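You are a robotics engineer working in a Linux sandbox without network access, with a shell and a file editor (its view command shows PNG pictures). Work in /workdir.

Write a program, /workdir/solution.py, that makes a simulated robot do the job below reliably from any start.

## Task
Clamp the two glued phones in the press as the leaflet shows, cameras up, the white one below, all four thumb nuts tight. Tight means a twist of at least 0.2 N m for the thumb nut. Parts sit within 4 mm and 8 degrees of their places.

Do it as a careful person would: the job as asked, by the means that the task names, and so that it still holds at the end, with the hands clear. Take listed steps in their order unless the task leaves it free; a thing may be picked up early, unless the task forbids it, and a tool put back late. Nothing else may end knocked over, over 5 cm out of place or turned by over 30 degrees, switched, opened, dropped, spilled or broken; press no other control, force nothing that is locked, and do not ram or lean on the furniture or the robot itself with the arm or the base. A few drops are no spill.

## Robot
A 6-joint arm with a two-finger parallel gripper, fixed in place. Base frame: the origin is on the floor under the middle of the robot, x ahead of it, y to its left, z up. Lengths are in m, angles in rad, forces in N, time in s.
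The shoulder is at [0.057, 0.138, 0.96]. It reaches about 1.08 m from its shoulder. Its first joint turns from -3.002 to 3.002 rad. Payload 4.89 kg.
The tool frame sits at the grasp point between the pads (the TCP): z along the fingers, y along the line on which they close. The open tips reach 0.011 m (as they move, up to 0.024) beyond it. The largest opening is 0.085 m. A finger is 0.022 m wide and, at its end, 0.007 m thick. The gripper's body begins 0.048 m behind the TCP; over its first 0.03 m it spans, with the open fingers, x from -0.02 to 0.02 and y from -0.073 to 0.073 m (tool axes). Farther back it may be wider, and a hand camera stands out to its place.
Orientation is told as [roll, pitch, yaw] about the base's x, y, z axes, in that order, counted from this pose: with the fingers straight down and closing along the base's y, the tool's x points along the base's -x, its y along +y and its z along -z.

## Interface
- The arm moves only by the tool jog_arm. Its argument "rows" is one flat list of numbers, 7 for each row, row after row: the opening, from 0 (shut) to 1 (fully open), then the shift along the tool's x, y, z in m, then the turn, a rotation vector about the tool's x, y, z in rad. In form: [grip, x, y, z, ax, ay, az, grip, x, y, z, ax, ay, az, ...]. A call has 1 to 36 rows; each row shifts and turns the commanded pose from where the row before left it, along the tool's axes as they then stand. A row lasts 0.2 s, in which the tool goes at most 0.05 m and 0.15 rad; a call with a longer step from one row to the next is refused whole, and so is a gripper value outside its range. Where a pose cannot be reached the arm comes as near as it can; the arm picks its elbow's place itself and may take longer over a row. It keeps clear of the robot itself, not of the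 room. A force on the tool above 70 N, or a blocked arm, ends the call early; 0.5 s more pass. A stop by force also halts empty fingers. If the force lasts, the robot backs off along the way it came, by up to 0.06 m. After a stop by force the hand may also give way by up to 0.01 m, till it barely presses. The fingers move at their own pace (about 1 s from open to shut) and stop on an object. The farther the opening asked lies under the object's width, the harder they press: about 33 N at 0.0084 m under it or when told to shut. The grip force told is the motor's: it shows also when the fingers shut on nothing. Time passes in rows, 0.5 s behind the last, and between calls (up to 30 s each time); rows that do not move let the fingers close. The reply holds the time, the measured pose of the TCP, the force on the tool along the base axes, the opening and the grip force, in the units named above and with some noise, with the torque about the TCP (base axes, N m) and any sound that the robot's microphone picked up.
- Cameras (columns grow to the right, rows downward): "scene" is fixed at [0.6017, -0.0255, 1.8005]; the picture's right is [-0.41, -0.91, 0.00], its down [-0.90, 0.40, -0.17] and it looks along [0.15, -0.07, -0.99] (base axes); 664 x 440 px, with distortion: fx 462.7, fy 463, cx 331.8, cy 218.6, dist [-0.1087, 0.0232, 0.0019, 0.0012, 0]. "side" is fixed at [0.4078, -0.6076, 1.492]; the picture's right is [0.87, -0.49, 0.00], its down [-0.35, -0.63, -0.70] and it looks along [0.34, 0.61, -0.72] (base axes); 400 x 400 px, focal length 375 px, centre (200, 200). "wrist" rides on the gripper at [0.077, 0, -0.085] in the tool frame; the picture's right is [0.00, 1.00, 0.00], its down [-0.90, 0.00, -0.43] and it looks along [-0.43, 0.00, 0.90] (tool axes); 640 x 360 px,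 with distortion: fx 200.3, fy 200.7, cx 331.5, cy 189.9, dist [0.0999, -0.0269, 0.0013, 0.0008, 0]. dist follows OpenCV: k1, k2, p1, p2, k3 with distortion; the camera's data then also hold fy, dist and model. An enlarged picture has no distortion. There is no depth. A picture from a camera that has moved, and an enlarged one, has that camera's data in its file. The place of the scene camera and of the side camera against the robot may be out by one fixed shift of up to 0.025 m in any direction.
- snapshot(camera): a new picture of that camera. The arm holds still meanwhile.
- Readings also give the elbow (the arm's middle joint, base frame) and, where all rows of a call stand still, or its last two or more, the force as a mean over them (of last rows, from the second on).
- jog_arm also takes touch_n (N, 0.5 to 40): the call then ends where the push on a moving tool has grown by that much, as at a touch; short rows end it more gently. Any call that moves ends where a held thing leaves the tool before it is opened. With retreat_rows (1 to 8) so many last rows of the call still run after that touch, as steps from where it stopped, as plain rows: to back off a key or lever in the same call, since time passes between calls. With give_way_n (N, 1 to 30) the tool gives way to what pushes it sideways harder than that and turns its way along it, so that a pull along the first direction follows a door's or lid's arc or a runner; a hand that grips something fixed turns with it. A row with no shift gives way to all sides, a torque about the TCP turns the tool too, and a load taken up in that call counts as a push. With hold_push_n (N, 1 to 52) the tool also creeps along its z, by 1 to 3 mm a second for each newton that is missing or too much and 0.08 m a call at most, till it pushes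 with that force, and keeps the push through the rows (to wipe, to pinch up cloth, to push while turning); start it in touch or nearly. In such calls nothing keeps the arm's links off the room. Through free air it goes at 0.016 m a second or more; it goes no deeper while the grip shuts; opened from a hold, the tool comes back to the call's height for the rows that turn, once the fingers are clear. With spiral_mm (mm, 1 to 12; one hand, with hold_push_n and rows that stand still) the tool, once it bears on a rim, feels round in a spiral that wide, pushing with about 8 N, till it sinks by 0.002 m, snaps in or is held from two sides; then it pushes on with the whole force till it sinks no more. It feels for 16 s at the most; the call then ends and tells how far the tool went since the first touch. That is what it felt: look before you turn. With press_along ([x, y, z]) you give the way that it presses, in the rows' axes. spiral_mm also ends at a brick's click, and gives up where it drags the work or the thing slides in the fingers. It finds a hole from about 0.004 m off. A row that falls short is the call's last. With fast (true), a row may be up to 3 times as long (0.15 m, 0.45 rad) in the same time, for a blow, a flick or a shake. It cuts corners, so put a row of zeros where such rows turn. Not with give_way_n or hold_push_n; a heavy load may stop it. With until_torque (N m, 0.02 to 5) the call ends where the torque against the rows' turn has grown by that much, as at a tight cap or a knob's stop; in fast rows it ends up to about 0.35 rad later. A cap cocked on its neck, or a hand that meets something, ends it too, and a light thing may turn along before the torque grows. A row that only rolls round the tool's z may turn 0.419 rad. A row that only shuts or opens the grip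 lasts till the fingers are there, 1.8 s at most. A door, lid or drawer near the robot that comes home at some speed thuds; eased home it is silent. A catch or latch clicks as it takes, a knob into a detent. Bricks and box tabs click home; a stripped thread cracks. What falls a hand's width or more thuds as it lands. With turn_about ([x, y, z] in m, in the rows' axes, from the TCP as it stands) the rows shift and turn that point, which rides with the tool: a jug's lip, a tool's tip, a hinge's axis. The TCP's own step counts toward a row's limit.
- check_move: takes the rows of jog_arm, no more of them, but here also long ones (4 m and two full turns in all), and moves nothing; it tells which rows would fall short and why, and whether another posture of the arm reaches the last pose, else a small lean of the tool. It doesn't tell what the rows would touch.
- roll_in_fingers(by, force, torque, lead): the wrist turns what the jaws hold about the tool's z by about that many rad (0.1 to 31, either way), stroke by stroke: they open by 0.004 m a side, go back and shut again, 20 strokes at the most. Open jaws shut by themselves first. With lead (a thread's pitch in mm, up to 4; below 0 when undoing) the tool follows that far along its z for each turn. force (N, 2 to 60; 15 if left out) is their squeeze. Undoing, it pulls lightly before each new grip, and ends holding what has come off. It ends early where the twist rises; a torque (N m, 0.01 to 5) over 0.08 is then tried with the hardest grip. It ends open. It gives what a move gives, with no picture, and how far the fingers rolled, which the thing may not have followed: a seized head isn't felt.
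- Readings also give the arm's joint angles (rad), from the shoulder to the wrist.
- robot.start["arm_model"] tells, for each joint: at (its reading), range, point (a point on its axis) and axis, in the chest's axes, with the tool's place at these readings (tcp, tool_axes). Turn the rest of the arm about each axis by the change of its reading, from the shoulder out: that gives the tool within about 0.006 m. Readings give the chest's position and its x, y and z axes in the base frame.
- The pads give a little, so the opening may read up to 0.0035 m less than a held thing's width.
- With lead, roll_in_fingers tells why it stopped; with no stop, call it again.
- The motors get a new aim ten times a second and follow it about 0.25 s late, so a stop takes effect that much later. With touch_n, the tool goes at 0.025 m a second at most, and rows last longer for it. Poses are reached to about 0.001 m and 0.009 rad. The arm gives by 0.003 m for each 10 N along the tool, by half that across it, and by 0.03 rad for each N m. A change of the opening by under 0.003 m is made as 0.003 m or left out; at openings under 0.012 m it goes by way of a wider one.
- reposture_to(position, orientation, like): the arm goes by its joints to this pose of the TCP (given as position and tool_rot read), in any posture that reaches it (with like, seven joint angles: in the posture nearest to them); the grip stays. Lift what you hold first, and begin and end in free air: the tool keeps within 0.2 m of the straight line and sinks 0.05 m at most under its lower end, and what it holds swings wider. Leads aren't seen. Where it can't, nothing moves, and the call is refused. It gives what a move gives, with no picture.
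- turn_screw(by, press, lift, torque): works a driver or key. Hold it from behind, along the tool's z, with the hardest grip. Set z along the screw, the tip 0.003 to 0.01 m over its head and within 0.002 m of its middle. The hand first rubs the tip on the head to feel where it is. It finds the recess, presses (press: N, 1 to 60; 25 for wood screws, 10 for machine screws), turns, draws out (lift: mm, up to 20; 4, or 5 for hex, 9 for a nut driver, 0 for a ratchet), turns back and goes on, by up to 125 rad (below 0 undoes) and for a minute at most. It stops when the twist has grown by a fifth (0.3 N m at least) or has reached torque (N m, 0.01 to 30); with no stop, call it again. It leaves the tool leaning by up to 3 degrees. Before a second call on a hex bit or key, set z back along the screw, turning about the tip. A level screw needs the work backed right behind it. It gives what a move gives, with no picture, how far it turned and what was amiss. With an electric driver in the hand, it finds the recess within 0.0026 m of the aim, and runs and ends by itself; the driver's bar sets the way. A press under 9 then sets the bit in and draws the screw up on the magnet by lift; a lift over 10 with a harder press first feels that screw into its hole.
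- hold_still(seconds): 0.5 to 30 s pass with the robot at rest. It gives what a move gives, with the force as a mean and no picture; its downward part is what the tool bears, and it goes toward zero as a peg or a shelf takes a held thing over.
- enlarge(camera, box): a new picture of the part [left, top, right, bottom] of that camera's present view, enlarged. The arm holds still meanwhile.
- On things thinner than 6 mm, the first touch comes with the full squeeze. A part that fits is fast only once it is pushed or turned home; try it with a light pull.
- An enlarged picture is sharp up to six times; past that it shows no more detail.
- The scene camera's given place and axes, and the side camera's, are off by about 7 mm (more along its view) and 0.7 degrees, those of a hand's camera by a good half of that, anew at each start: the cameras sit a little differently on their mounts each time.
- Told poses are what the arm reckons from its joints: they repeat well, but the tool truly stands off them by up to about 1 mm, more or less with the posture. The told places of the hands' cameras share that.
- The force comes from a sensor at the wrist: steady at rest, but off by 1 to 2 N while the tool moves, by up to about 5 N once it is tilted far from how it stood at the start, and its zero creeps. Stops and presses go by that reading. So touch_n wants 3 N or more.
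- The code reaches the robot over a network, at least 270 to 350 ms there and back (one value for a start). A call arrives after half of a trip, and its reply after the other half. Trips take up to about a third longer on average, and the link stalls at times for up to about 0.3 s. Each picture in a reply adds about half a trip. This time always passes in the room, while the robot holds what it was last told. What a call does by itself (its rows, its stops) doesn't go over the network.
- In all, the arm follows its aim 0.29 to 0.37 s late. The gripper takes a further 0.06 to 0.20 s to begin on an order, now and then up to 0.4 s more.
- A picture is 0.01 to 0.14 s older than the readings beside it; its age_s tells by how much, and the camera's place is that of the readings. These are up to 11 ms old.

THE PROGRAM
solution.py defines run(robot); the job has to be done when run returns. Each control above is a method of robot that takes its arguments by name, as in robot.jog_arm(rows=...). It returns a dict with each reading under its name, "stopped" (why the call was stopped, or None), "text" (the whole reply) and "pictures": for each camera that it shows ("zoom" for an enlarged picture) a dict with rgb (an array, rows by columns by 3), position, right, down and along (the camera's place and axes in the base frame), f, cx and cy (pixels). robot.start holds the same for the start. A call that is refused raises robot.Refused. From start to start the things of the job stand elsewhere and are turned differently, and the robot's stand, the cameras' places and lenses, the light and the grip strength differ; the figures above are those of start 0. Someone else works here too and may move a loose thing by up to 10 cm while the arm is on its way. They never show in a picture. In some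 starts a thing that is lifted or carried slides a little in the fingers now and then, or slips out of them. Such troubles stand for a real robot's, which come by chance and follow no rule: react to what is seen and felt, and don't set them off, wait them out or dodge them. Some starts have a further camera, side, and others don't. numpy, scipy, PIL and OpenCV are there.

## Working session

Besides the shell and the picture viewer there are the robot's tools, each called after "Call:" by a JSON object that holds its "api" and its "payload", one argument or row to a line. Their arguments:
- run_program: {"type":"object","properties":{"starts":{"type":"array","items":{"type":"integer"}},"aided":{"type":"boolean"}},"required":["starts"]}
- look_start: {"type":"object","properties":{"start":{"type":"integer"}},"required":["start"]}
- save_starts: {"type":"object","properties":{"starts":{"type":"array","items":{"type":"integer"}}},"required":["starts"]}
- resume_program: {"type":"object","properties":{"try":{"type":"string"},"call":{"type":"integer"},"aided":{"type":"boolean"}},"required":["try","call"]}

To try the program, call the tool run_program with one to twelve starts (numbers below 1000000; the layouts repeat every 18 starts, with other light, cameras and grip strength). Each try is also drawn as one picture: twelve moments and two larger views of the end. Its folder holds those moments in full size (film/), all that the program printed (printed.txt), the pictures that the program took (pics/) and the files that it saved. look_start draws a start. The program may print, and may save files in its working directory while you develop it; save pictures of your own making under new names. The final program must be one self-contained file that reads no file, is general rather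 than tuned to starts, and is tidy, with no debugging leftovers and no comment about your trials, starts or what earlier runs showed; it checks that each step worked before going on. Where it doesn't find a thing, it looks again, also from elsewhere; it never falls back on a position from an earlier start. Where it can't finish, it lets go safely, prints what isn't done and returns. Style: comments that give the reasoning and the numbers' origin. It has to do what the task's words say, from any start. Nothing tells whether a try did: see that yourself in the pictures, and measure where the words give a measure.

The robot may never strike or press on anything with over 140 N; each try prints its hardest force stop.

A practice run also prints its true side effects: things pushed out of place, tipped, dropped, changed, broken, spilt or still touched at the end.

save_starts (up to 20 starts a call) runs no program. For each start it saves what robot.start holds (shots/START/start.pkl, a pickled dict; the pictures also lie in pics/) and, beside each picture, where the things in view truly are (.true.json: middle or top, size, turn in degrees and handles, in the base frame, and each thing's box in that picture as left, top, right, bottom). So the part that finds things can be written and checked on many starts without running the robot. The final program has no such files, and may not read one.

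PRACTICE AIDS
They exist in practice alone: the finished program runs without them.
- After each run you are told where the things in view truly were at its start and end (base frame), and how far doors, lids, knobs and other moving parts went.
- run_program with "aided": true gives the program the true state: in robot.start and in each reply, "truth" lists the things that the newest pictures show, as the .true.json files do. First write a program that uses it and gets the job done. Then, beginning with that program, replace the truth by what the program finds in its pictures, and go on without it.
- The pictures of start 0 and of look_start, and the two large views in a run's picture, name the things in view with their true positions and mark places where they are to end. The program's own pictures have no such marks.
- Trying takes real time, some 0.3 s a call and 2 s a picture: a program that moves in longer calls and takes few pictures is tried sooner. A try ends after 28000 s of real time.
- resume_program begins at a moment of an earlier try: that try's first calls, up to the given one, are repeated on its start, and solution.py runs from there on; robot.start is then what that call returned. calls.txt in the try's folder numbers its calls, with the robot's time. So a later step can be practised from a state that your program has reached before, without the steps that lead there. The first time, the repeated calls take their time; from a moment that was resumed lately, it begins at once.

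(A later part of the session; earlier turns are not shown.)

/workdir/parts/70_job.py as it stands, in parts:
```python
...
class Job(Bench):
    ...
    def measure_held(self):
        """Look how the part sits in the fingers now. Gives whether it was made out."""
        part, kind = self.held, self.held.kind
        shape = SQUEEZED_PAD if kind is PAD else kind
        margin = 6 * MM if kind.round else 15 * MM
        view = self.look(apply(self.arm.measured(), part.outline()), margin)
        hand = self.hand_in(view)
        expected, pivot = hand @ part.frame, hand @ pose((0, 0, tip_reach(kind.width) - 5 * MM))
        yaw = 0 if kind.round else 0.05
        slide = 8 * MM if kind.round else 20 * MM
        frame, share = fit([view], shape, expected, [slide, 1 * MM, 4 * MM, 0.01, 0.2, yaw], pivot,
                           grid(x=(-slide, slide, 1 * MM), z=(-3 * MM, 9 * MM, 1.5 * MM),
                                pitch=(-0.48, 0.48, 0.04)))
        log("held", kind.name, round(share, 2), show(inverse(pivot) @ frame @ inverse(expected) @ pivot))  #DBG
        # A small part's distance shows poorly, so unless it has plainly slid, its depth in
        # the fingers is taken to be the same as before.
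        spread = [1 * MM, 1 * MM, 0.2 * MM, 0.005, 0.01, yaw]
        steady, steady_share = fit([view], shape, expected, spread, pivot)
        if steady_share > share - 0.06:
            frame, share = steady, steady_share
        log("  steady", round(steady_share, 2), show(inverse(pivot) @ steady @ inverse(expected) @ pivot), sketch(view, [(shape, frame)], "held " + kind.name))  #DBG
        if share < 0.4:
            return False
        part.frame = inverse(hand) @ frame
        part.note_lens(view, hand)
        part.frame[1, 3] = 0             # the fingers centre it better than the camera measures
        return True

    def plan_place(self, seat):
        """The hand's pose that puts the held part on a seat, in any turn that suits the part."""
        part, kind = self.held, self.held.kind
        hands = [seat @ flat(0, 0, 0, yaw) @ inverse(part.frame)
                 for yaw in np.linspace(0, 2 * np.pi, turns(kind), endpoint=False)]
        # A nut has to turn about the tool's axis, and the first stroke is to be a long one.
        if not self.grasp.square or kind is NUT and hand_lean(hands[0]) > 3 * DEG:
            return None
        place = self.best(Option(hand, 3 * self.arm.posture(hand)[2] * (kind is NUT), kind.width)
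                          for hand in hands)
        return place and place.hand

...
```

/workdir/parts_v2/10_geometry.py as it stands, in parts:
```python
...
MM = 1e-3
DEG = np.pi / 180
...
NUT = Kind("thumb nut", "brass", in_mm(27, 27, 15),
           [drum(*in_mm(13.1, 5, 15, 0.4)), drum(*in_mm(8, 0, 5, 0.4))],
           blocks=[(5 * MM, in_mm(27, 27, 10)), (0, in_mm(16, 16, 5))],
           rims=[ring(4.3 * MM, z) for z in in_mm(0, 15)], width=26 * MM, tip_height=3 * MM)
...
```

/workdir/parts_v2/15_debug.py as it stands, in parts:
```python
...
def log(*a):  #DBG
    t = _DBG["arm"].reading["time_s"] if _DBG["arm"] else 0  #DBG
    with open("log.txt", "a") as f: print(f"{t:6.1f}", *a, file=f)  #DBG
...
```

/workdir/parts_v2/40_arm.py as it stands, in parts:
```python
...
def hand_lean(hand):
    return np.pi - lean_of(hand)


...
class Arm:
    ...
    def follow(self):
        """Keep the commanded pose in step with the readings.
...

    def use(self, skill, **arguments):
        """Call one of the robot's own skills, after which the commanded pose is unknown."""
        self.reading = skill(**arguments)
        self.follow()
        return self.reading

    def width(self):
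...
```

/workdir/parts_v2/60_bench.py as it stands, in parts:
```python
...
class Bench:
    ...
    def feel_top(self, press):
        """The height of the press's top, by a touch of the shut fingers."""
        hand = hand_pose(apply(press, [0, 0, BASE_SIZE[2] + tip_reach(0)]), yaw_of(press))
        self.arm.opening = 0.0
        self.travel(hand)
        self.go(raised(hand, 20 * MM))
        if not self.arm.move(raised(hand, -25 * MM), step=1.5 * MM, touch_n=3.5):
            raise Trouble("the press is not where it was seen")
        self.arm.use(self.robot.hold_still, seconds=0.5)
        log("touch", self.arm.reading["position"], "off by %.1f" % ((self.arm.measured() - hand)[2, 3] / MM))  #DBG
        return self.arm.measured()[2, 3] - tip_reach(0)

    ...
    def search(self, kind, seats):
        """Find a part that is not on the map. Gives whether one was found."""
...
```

```bash
cd /workdir && for s in 021_start58 021_start64 021_start56; do echo == $s; grep -E "=== mount (thumb )?nut|nut sunk|first stroke|pull sunk|held .*nut|steady|gripped|set aside|LOST" runs/$s/log.txt | awk '/mount.*nut/{f=1} f' | sed -E 's/ +/ /g' | cut -c1-70 | awk '/held|gripped|pull|set aside|LOST|nut sunk/' | tail -n +9 | head -75; done
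```

```text
== 021_start58
 658.7 gripped 0.0248 True [ 0.3 0. 27.2] [ 115.6 -137.8 -0.2] [-1.0, 
 663.2 held thumb nut 0.86 [-1.3 0.4 1. ] [-0. -0.9 0. ]
 667.8 nut sunk 3.0 [-1.4, 0.1, -0.3]
 673.4 pull sunk 4.0 True [-1.5, 0.1, -0.9]
 758.4 gripped 0.0265 True [ 0.1 0. 27.4] [ -61.6 -169.1 0. ] [-0.8, -
 765.4 held thumb nut 0.91 [-0.8 0.4 0.6] [0. 0.6 0. ]
 770.0 nut sunk 0.6 [-0.1, -0.4, -0.4]
 776.5 pull sunk -4.5 False [-1.1, -0.1, -1.1]
 788.5 held thumb nut 0.89 [-2.2 0.4 -0.1] [ 0. 0.8 -0. ]
 793.0 nut sunk 1.0 [-0.6, 0.2, 0.5]
 798.9 pull sunk -3.2 False [-0.3, 0.5, -1.1]
 810.9 held thumb nut 0.89 [-0.1 0.4 -0. ] [ 0. 0.6 -0. ]
 815.4 nut sunk 1.2 [-0.8, -0.7, 0.2]
 821.3 pull sunk -3.2 False [-0.5, 0.1, -1.4]
 833.3 held thumb nut 0.88 [ 0. 0.4 -0.1] [ 0. 0.5 -0. ]
 843.4 nut sunk 1.5 [-0.7, 0.3, -0.3]
 849.3 pull sunk -2.9 False [-0.9, 0.0, -1.2]
 861.3 held thumb nut 0.89 [ 0. 0.4 -0.1] [0. 0.4 0. ]
 871.5 nut sunk 1.2 [-0.6, -0.1, 0.2]
 877.4 pull sunk -2.6 False [-0.9, 0.4, -1.3]
 889.3 held thumb nut 0.88 [ 0. 0.4 -0.1] [ 0. 0.3 -0. ]
 901.6 nut sunk 1.2 [-0.4, 0.0, -0.2]
 907.5 pull sunk -2.9 False [-0.9, -0.1, -1.2]
 916.1 set aside short -1.8 lean 0 at [199. 32. 0.] True
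 930.9 gripped 0.0248 True [-0.1 0. 27.6] [ 61.6 169.1 0. ] [-0.9, 0.0
 943.8 held thumb nut 0.9 [-0.8 0.4 1.3] [-0. -0.2 -0. ]
 953.7 nut sunk 1.0 [-0.5, -0.2, 0.2]
 959.8 pull sunk -3.0 False [-0.4, 0.4, -1.5]
 971.7 held thumb nut 0.88 [-0.2 0.4 0.2] [-0. -0.1 -0. ]
 981.6 nut sunk 1.1 [-0.3, 0.1, -0.5]
 987.5 pull sunk -3.0 False [-0.5, 0.1, -0.7]
 999.6 held thumb nut 0.89 [-0.2 0.4 0.2] [-0. -0.2 0. ]
1006.9 nut sunk 1.1 [-0.3, 0.3, 0.5]
1012.8 pull sunk -3.1 False [-0.1, 0.5, -1.1]
1024.8 held thumb nut 0.89 [-0.2 0.4 0.2] [ 0. -0.2 -0. ]
1029.4 nut sunk 1.1 [0.1, 0.4, 0.2]
1035.3 pull sunk -3.3 False [-0.5, 0.1, -0.9]
1047.5 held thumb nut 0.89 [-0.1 0.4 0.1] [-0. -0. -0.]
1054.9 nut sunk 1.2 [-0.2, -0.1, 0.5]
1060.8 pull sunk -3.3 False [0.1, 0.1, -1.2]
1072.7 held thumb nut 0.89 [-0.1 0.4 0.2] [ 0. -0.1 0. ]
1080.1 nut sunk 1.2 [-0.2, 0.0, 0.4]
1086.0 pull sunk -2.9 False [-0.1, 0.2, -1.0]
1094.7 set aside short -1.4 lean 0 at [199. 32. 0.] True
1109.9 gripped 0.0269 True [ 0.2 0. 27.8] [ 15.7 179.2 0. ] [-0.7, 0.2
1122.1 held thumb nut 0.92 [-1. 0.4 0.6] [0. 0.4 0. ]
1126.6 nut sunk -0.3 [-0.5, 0.0, 0.4]
1132.5 pull sunk -4.9 False [-0.5, -0.2, -1.2]
1144.5 held thumb nut 0.92 [-0.6 0.4 0.6] [0. 0.2 0. ]
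1149.1 nut sunk -0.2 [-0.2, -0.1, 0.3]
1155.2 pull sunk -4.5 False [-0.3, -0.3, -1.2]
1167.1 held thumb nut 0.88 [-0.6 0.4 0.5] [ 0. -0.2 0. ]
1174.3 nut sunk 0.1 [-0.2, 0.1, -0.1]
1180.3 pull sunk -4.1 False [-0.8, -0.2, -1.4]
1192.2 held thumb nut 0.85 [-0.6 0.4 0.5] [ 0. -0.3 0. ]
1199.5 nut sunk 2.4 [-0.7, -0.3, 0.1]
1205.4 pull sunk 3.7 True [1.9, -3.6, -1.2]
== 021_start64
 695.7 gripped 0.0263 True [ 0.4 0. 27.5] [-115.5 -137.7 0.4] [0.8, -1
 697.9 LOST thumb nut 0.0171 [ 57.4 -135.3 152.8] [-1.580e+01 1.789e+0
 744.1 gripped 0.0148 False [ 2.8 -7.5 15.1] [-89.9 -6. -6. ] [0.6, -0
 759.7 set aside short -4.8 lean 37 at [232. -89. 16.] True
 814.9 gripped 0.0249 True [ 7. 0. 21.8] [-101. -101. 41.6] [-0.3, -1.
 827.4 set aside short -0.8 lean 0 at [236. -89. 5.] True
 844.8 gripped 0.0263 True [-0. 0. 27.3] [-6.15e+01 -1.69e+02 1.00e-01
 853.2 held thumb nut 0.84 [-0.5 -0.6 1.3] [ 0. -0.2 -0. ]
 863.5 nut sunk 1.8 [0.4, -1.1, 0.6]
 869.0 pull sunk 3.0 True [0.3, -1.7, -0.2]
 960.8 gripped 0.0249 True [-0.2 0. 27.1] [-180. -0. 0.3] [-0.1, -0.6,
 973.4 held thumb nut 0.91 [-1.6 -0.6 1.1] [-0. 0.1 0. ]
 978.1 nut sunk 0.9 [-0.1, -0.3, 0.2]
 984.1 pull sunk -3.5 False [-0.6, -1.0, -0.6]
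 996.3 held thumb nut 0.87 [ 0.6 -0.6 5.7] [-0. 0.6 0. ]
1001.0 nut sunk 0.6 [-0.1, -0.9, 0.0]
1007.4 pull sunk -3.6 False [-0.9, -0.6, -1.0]
1019.6 held thumb nut 0.89 [-0.4 -0.6 0.5] [ 0. -1.3 0. ]
1024.5 nut sunk 0.7 [-0.2, -1.0, 0.3]
1030.4 pull sunk -3.9 False [-0.6, -1.1, -0.8]
1042.5 held thumb nut 0.9 [-0.3 -0.6 0.5] [ 0. -1.3 0. ]
1047.1 nut sunk 0.8 [-0.1, -1.1, 0.0]
1052.7 pull sunk 2.9 True [-1.6, 1.9, 0.9]
== 021_start56
 567.8 held thumb nut 0.87 [0.3 0.4 1.5] [-0. 0.3 -0. ]
 572.1 nut sunk 2.2 [-0.7, 0.5, 0.7]
 577.9 pull sunk 3.4 True [-0.4, -0.7, -0.3]
 658.9 gripped 0.0252 True [-0.4 0. 27.4] [-137.7 115.6 -0.3] [-1.1, 0
 664.0 held thumb nut 0.87 [-0.1 0.4 1.3] [-0. 0.5 -0. ]
 668.3 nut sunk 3.7 [-1.3, 1.1, 0.5]
 674.2 pull sunk 4.9 True [-1.5, 1.2, -0.7]
 757.4 gripped 0.0248 True [ 0.1 0. 27.3] [ -0. -180. -0.] [-0.6, 0.7,
 764.5 held thumb nut 0.88 [-0.3 0.4 1.3] [-0. 0.3 0. ]
 769.0 nut sunk 3.4 [-1.0, 0.3, 0.5]
 774.4 pull sunk 4.6 True [-1.0, 0.6, -0.5]
```

```bash
cd /workdir && cat > t31.py <<'EOF'
import glob,re,numpy as np,collections
nums=lambda s:[float(x) for x in re.findall(r'-?\d+\.\d*(?:e[-+]\d+)?',s)]
out=collections.defaultdict(list)
for f in sorted(glob.glob('runs/02[15]_start*/log.txt')):
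    L=open(f).read().splitlines()
    fresh=False; cur=None
    for i,l in enumerate(L):
        if 'gripped' in l: fresh=True
        m=re.search(r' held ([a-z ]+?) (\d.*)',l)
        if m:
            a=nums(m.group(2)); b=nums(re.sub(r' s\d+$','',L[i+1].split('steady')[1]))
            cur=dict(f=f[5:16],fresh=fresh,a=a,b=b,k=m.group(1)); fresh=False
        if 'insert short' in l and cur is not None:
            cur['short']=float(l.split('short')[1].split()[0]); out[cur['k']].append(cur); cur=None
for k,rows in out.items():
    rows=[r for r in rows if r['fresh']]
    A=np.array([r['a'] for r in rows]); B=np.array([r['b'] for r in rows]); S=np.array([r['short'] for r in rows])
    free=~(B[:,0]>A[:,0]-0.06); small=(np.linalg.norm(A[:,1:4]-B[:,1:4],axis=1)<2.5)&(abs(A[:,5])<2)
    print(k,len(rows),'free x %.1f+-%.1f z %.1f+-%.1f | steady x %.1f+-%.1f'%(A[small,1].mean(),A[small,1].std(),A[small,3].mean(),A[small,3].std(),B[small,1].mean(),B[small,1].std()),
      '| FREE&small %d blocked %d | steady %d blocked %d | big %d blocked %d'%((free&small).sum(),(S[free&small]>3.5).sum(),(~free).sum(),(S[~free]>3.5).sum(),(free&~small).sum(),(S[free&~small]>3.5).sum()))
    print('   big:',[(round(a[1],1),round(a[3],1),round(a[5],1)) for a in A[free&~small]])
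EOF
python3 t31.py
```

```text
stop pin 48 free x -0.4+-0.4 z 0.4+-0.6 | steady x -0.1+-0.4 | FREE&small 5 blocked 0 | steady 41 blocked 1 | big 2 blocked 1
   big: [(np.float64(0.4), np.float64(2.6), np.float64(-1.2)), (np.float64(1.0), np.float64(-0.8), np.float64(4.2))]
silicone pad 71 free x 0.4+-0.7 z 0.0+-0.5 | steady x 0.4+-0.6 | FREE&small 19 blocked 1 | steady 52 blocked 0 | big 0 blocked 0
   big: []
white phone 24 free x 0.5+-0.9 z -0.7+-0.6 | steady x 0.3+-0.8 | FREE&small 19 blocked 1 | steady 4 blocked 0 | big 1 blocked 0
   big: [(np.float64(1.3), np.float64(4.0), np.float64(-0.1))]
green phone 24 free x 0.6+-1.4 z -0.2+-0.3 | steady x -0.2+-0.5 | FREE&small 7 blocked 0 | steady 15 blocked 4 | big 2 blocked 0
   big: [(np.float64(-0.8), np.float64(5.4), np.float64(0.1)), (np.float64(0.8), np.float64(2.4), np.float64(0.0))]
press plate 24 free x 0.4+-0.8 z -0.8+-0.6 | steady x 0.3+-0.7 | FREE&small 21 blocked 4 | steady 1 blocked 0 | big 2 blocked 0
   big: [(np.float64(2.9), np.float64(-1.3), np.float64(-0.0)), (np.float64(0.8), np.float64(4.1), np.float64(-0.2))]
buffer sleeve 96 free x 0.2+-0.6 z -0.2+-0.4 | steady x 0.0+-0.6 | FREE&small 2 blocked 0 | steady 94 blocked 17 | big 0 blocked 0
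   big: []
```

```bash
cd /workdir && cp -r parts parts_v3 && python3 - <<'EOF'
def sub(path, old, new):
    s=open(path).read(); assert s.count(old)==1,(path,old,s.count(old)); open(path,'w').write(s.replace(old,new))
J='parts/70_job.py'
sub(J,"""        # A small part's distance shows poorly, so unless it has plainly slid, its depth in
        # the fingers is taken to be the same as before.
""","""        # A small part's distance shows poorly, a ribbed nut's least of all. So unless the part
        # has plainly slid, its depth in the fingers is taken to be the same as before.
""")
sub(J,"if steady_share > share - 0.06:","if steady_share > share - (0.2 if kind is NUT else 0.06):")
sub(J,"""        if not self.grasp.square or kind is NUT and hand_lean(hands[0]) > 3 * DEG:
            return None
""","""        off_axis = hand_lean(hands[0]) > 3 * DEG or abs(part.frame[0, 3]) > 2.5 * MM
        if not self.grasp.square or kind is NUT and off_axis:
            return None
""")
sub('parts/40_arm.py','''    def use(self, skill, **arguments):
        """Call one of the robot's own skills, after which the commanded pose is unknown."""
        self.reading = skill(**arguments)
        self.follow()
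        return self.reading
''','''    def pause(self, seconds):
        self.reading = self.robot.hold_still(seconds=seconds)
        self.follow()
''')
sub('parts/60_bench.py',"self.arm.use(self.robot.hold_still, seconds=0.5)","self.arm.pause(0.5)")
EOF
grep -n "\.use(" parts/*.py; python3 build.py; cat parts/50_room.py
```

```text
2167 lines
# ---------------------------------------------------------------- room for the hand

FINGER_HALF_WIDTH = 11 * MM
FINGER_PLAY = 9 * MM                 # the fingers open by this much round a part
PUSH_GAP = 6 * MM                    # the fingers come down this far behind what they push
HOUSING_RADIUS = 60 * MM             # of the wrist's joints
MAX_LEAN = 60.5 * DEG                # beyond it the hand's body would meet the bench

# A pose of the hand with a cost for being less than ideal. `width` is what lies between the
# fingers; a `square` grasp holds a part by its sides, so that its pose is known afterwards.
Option = namedtuple("Option", "hand cost width square", defaults=[True])


def finger_sections(width):
    """Cuts through one finger as (z, half x, inner y, outer y), from the tip backwards."""
    tip, inner = tip_reach(width), width / 2
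    return [(tip, FINGER_HALF_WIDTH, inner, inner + 7.5 * MM),
            (tip - 20 * MM, FINGER_HALF_WIDTH, inner, inner + 12 * MM),
            (tip - 40 * MM, 14 * MM, inner, inner + 22 * MM),
            (-48 * MM, 20 * MM, inner, inner + 31 * MM)]


@lru_cache(maxsize=64)
def hand_cloud(width):
    """Points on the hand, with the room that the fingers need to open from `width`."""
    cuts = np.array(finger_sections(width)) + [0, 0, 0, FINGER_PLAY / 2]
    body = in_mm((-48, 20, 0, 0), (-78, 30, 0, 73), (-110, 40, 0, 60), (-200, 45, 0, 45))
    body[0, 3] = cuts[-1, 3]
    points = []
    for sections, across in ((cuts, 3), (body, 9)):
        for a, b in zip(sections, sections[1:]):
            for z, half, inner, outer in np.linspace(a, b, 4):
                points += [(x, side * y, z) for x in np.linspace(-half, half, 5)
                           for y in np.linspace(inner, outer, across) for side in (1, -1)]
    camera = product(in_mm(50, 65, 80, 97), in_mm(-20, -7, 7, 20), in_mm(-110, -90, -72))
    return np.unique(np.round(points + list(camera), 6), axis=0)


def clearances(points, solids):
    """The distance from each (pose, size) to each point; below zero inside."""
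    frames, sizes = (np.array(column) for column in zip(*solids))
    local = (points - frames[:, None, :3, 3]) @ frames[:, :3, :3]
    x, y, z = local.transpose(2, 0, 1)
    half_x, half_y, half_z = sizes.T[..., None] / 2
    beside = np.where(half_x == half_y, np.hypot(x, y) - half_x,
                      np.maximum(np.abs(x) - half_x, np.abs(y) - half_y))
    return np.maximum(beside, np.abs(z - half_z) - half_z)


def grasps(part):
    """Poses of the hand round an upright part.

    A leaning hand reaches farther, but mostly has to set the part down and take it anew.
    """
    kind, frame = part.kind, part.frame
    if kind.round or kind is PLATE:
        yaws, offsets = np.arange(36) * 10 * DEG, [0]
    else:
        yaws, offsets = yaw_of(frame) + np.array([0, np.pi]), in_mm(0, -10, 10, -20, 20)
    for yaw, tilt in product(yaws, np.arange(-45, 46, 5) * DEG):
        axes = hand_pose((0, 0, 0), yaw, (0, tilt, 0))[:3, :3]
        # The lower corner of a leaning finger comes near the part's middle.
        slope = axes[2, 0]
        x = -np.clip(12 * MM * slope, -7 * MM, 7 * MM)
        height = kind.tip_height + (FINGER_HALF_WIDTH - abs(x)) * abs(slope)
        for offset in offsets:
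            spot = apply(frame, [offset, 0, height]) - axes @ [x, 0, tip_reach(kind.width)]
            cost = 6 * (abs(tilt) > DEG) + 15 * abs(tilt) + abs(offset) / (6 * MM)
            yield Option(pose(spot, axes), cost, kind.width)


def pinches(kind):
    """Where a part can be held: the points, the line of closing and the width, in its frame."""
    length, width, height = kind.size
    if kind.round or kind is PLATE:
        heights = {PIN: in_mm(9, 27, 45), PLATE: [20 * MM]}.get(kind, [kind.middle[2]])
        for yaw in np.arange(12) * 15 * DEG:
            yield [z * UP for z in heights], heading(yaw), kind.width
    else:
        along = in_mm(0, -20, 20, -38, 38, -54, 54)
        yield [(x, 0, height / 2) for x in along], heading(np.pi / 2), kind.width
    if kind.round:
        yield [height / 2 * UP], UP, height
    else:
        x, y = length / 2 - 9 * MM, width / 2 - 7 * MM
        yield [(i * x, j * y, height / 2) for i in (-1, -0.5, 0, 0.5, 1) for j in (-1, 0, 1)
               if abs(i) == 1 or j], UP, height


def grasps_anyhow(part):
    """Poses of the hand round a part in any pose.

    Best are those that lean little, and from which little more lean sets the part upright.
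    """
    kind, frame = part.kind, part.frame
    for points, line, width in pinches(kind):
        by_faces = line is UP
        start = heading(0) if by_faces else -UP
        # Flat sides may be met askew; the fingers then turn the part or hold it by its edges.
        skews = [0] if kind.round or (kind is PLATE and not by_faces) else [0, -12, 12, -24, 24]
        for side, angle, skew in product((1, -1), np.arange(48) * 7.5 * DEG, np.array(skews) * DEG):
            y, z = side * line, turn(line * angle) @ start
            axes = frame[:3, :3] @ np.c_[np.cross(y, z), y, z] @ turn([skew, 0, 0])
            lean, slant = hand_lean(axes), np.arccos(np.clip(-z[2], -1, 1))
            if lean > MAX_LEAN or (kind is PLATE and not by_faces and slant > MAX_LEAN):
                continue
            over = kind.reversible and slant > np.pi / 2
            cost = (3 * (lean ** 2 + (np.pi - slant if over else slant) ** 2) / (45 * DEG) ** 2
                    + abs(skew) / (3 * DEG) + 4 * (by_faces or skew != 0))
            span = round(width + 24 * MM * abs(np.sin(skew)), 4)
            for point, depth, x in product(points, in_mm(2.5, 5, 9), in_mm(0, -4, 4, -8, 8)):
                if by_faces and not kind.round and (x or depth < 4 * MM):
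                    continue
                # A pin is best held near the end that will be its top.
                aside = (abs(point[2] - (9 if over else 45) * MM) / (4 * MM) if kind is PIN
                         else abs(point[0]) / (12 * MM))
                tip = tip_reach(span) - depth - width / 2 * abs(np.sin(skew))
                yield Option(pose(apply(frame, point) - axes @ [x, 0, tip], axes),
                             cost + aside + (x / (5 * MM)) ** 2 + (10 * MM / depth) ** 2 / 5,
                             span, not (by_faces or skew))


def rests(part, width):
    """Poses of the hand that put the held part down at the origin, as upright as may be.

    Given with each is the lean that is left to the part, from which it falls onto its foot.
    """
    kind = part.kind
    righting = turn_between(-UP, part.frame[:3, 2])
    slant = np.linalg.norm(righting)
    # Chamfers and the nut's narrow collar make the round parts tip over sooner than a box.
    margin = (19 if kind.round else 12) * DEG
    tipping = max(np.arctan(kind.size[1] / kind.size[2]) - margin, 1 * DEG)
    # If it cannot be righted in one go, it is laid on its side or its back at a free spot.
    for left in [*np.arange(0, tipping, 7.5 * DEG), *[np.pi / 2] * int(kind.round), np.pi]:
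        if abs(slant - left) < MAX_LEAN:
            hand = pose(axes=DOWN @ turn(-righting * (1 - left / max(slant, 1e-9))))
            load = apply(hand, part.outline())
            gap = max(0, load[:, 2].min() - apply(hand, hand_cloud(width))[:, 2].min() + 1 * MM)
            hand = shifted(hand, -np.r_[load[:, :2].mean(0), load[:, 2].min() - gap])
            cost = left / (6 * DEG) + 2 * (hand_lean(hand) / (45 * DEG)) ** 2 + gap / (2 * MM)
            for yaw in np.arange(24) * 15 * DEG:
                yield Option(flat(0, 0, 0, yaw) @ hand, cost, width)


def pushes(points, way, spacing):
    """Poses of the hand behind a thing, given by its points, that is to be pushed a level way."""
    low, high = points[:, 2].min(), points[:, 2].max()
    behind = np.r_[points[:, :2].mean(0), low + 2.5 * MM]
    behind += way * ((points @ way).min() - behind @ way - PUSH_GAP)
    for side, tilt, y in product((1, -1), np.arange(-45, 46, 5) * DEG, in_mm(0, -4, 4)):
        hand = hand_pose((0, 0, 0), np.arctan2(side * way[1], side * way[0]), (0, tilt, 0))
        cloud = apply(hand, hand_cloud(spacing))
        lowest = cloud[:, 2].min()
        front = (cloud[cloud[:, 2] < lowest + high - low] @ way).max()
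        yield Option(shifted(hand, behind - front * way - lowest * UP + y * hand[:3, 1]),
                     10 * abs(tilt) + abs(y) / MM, spacing)
```

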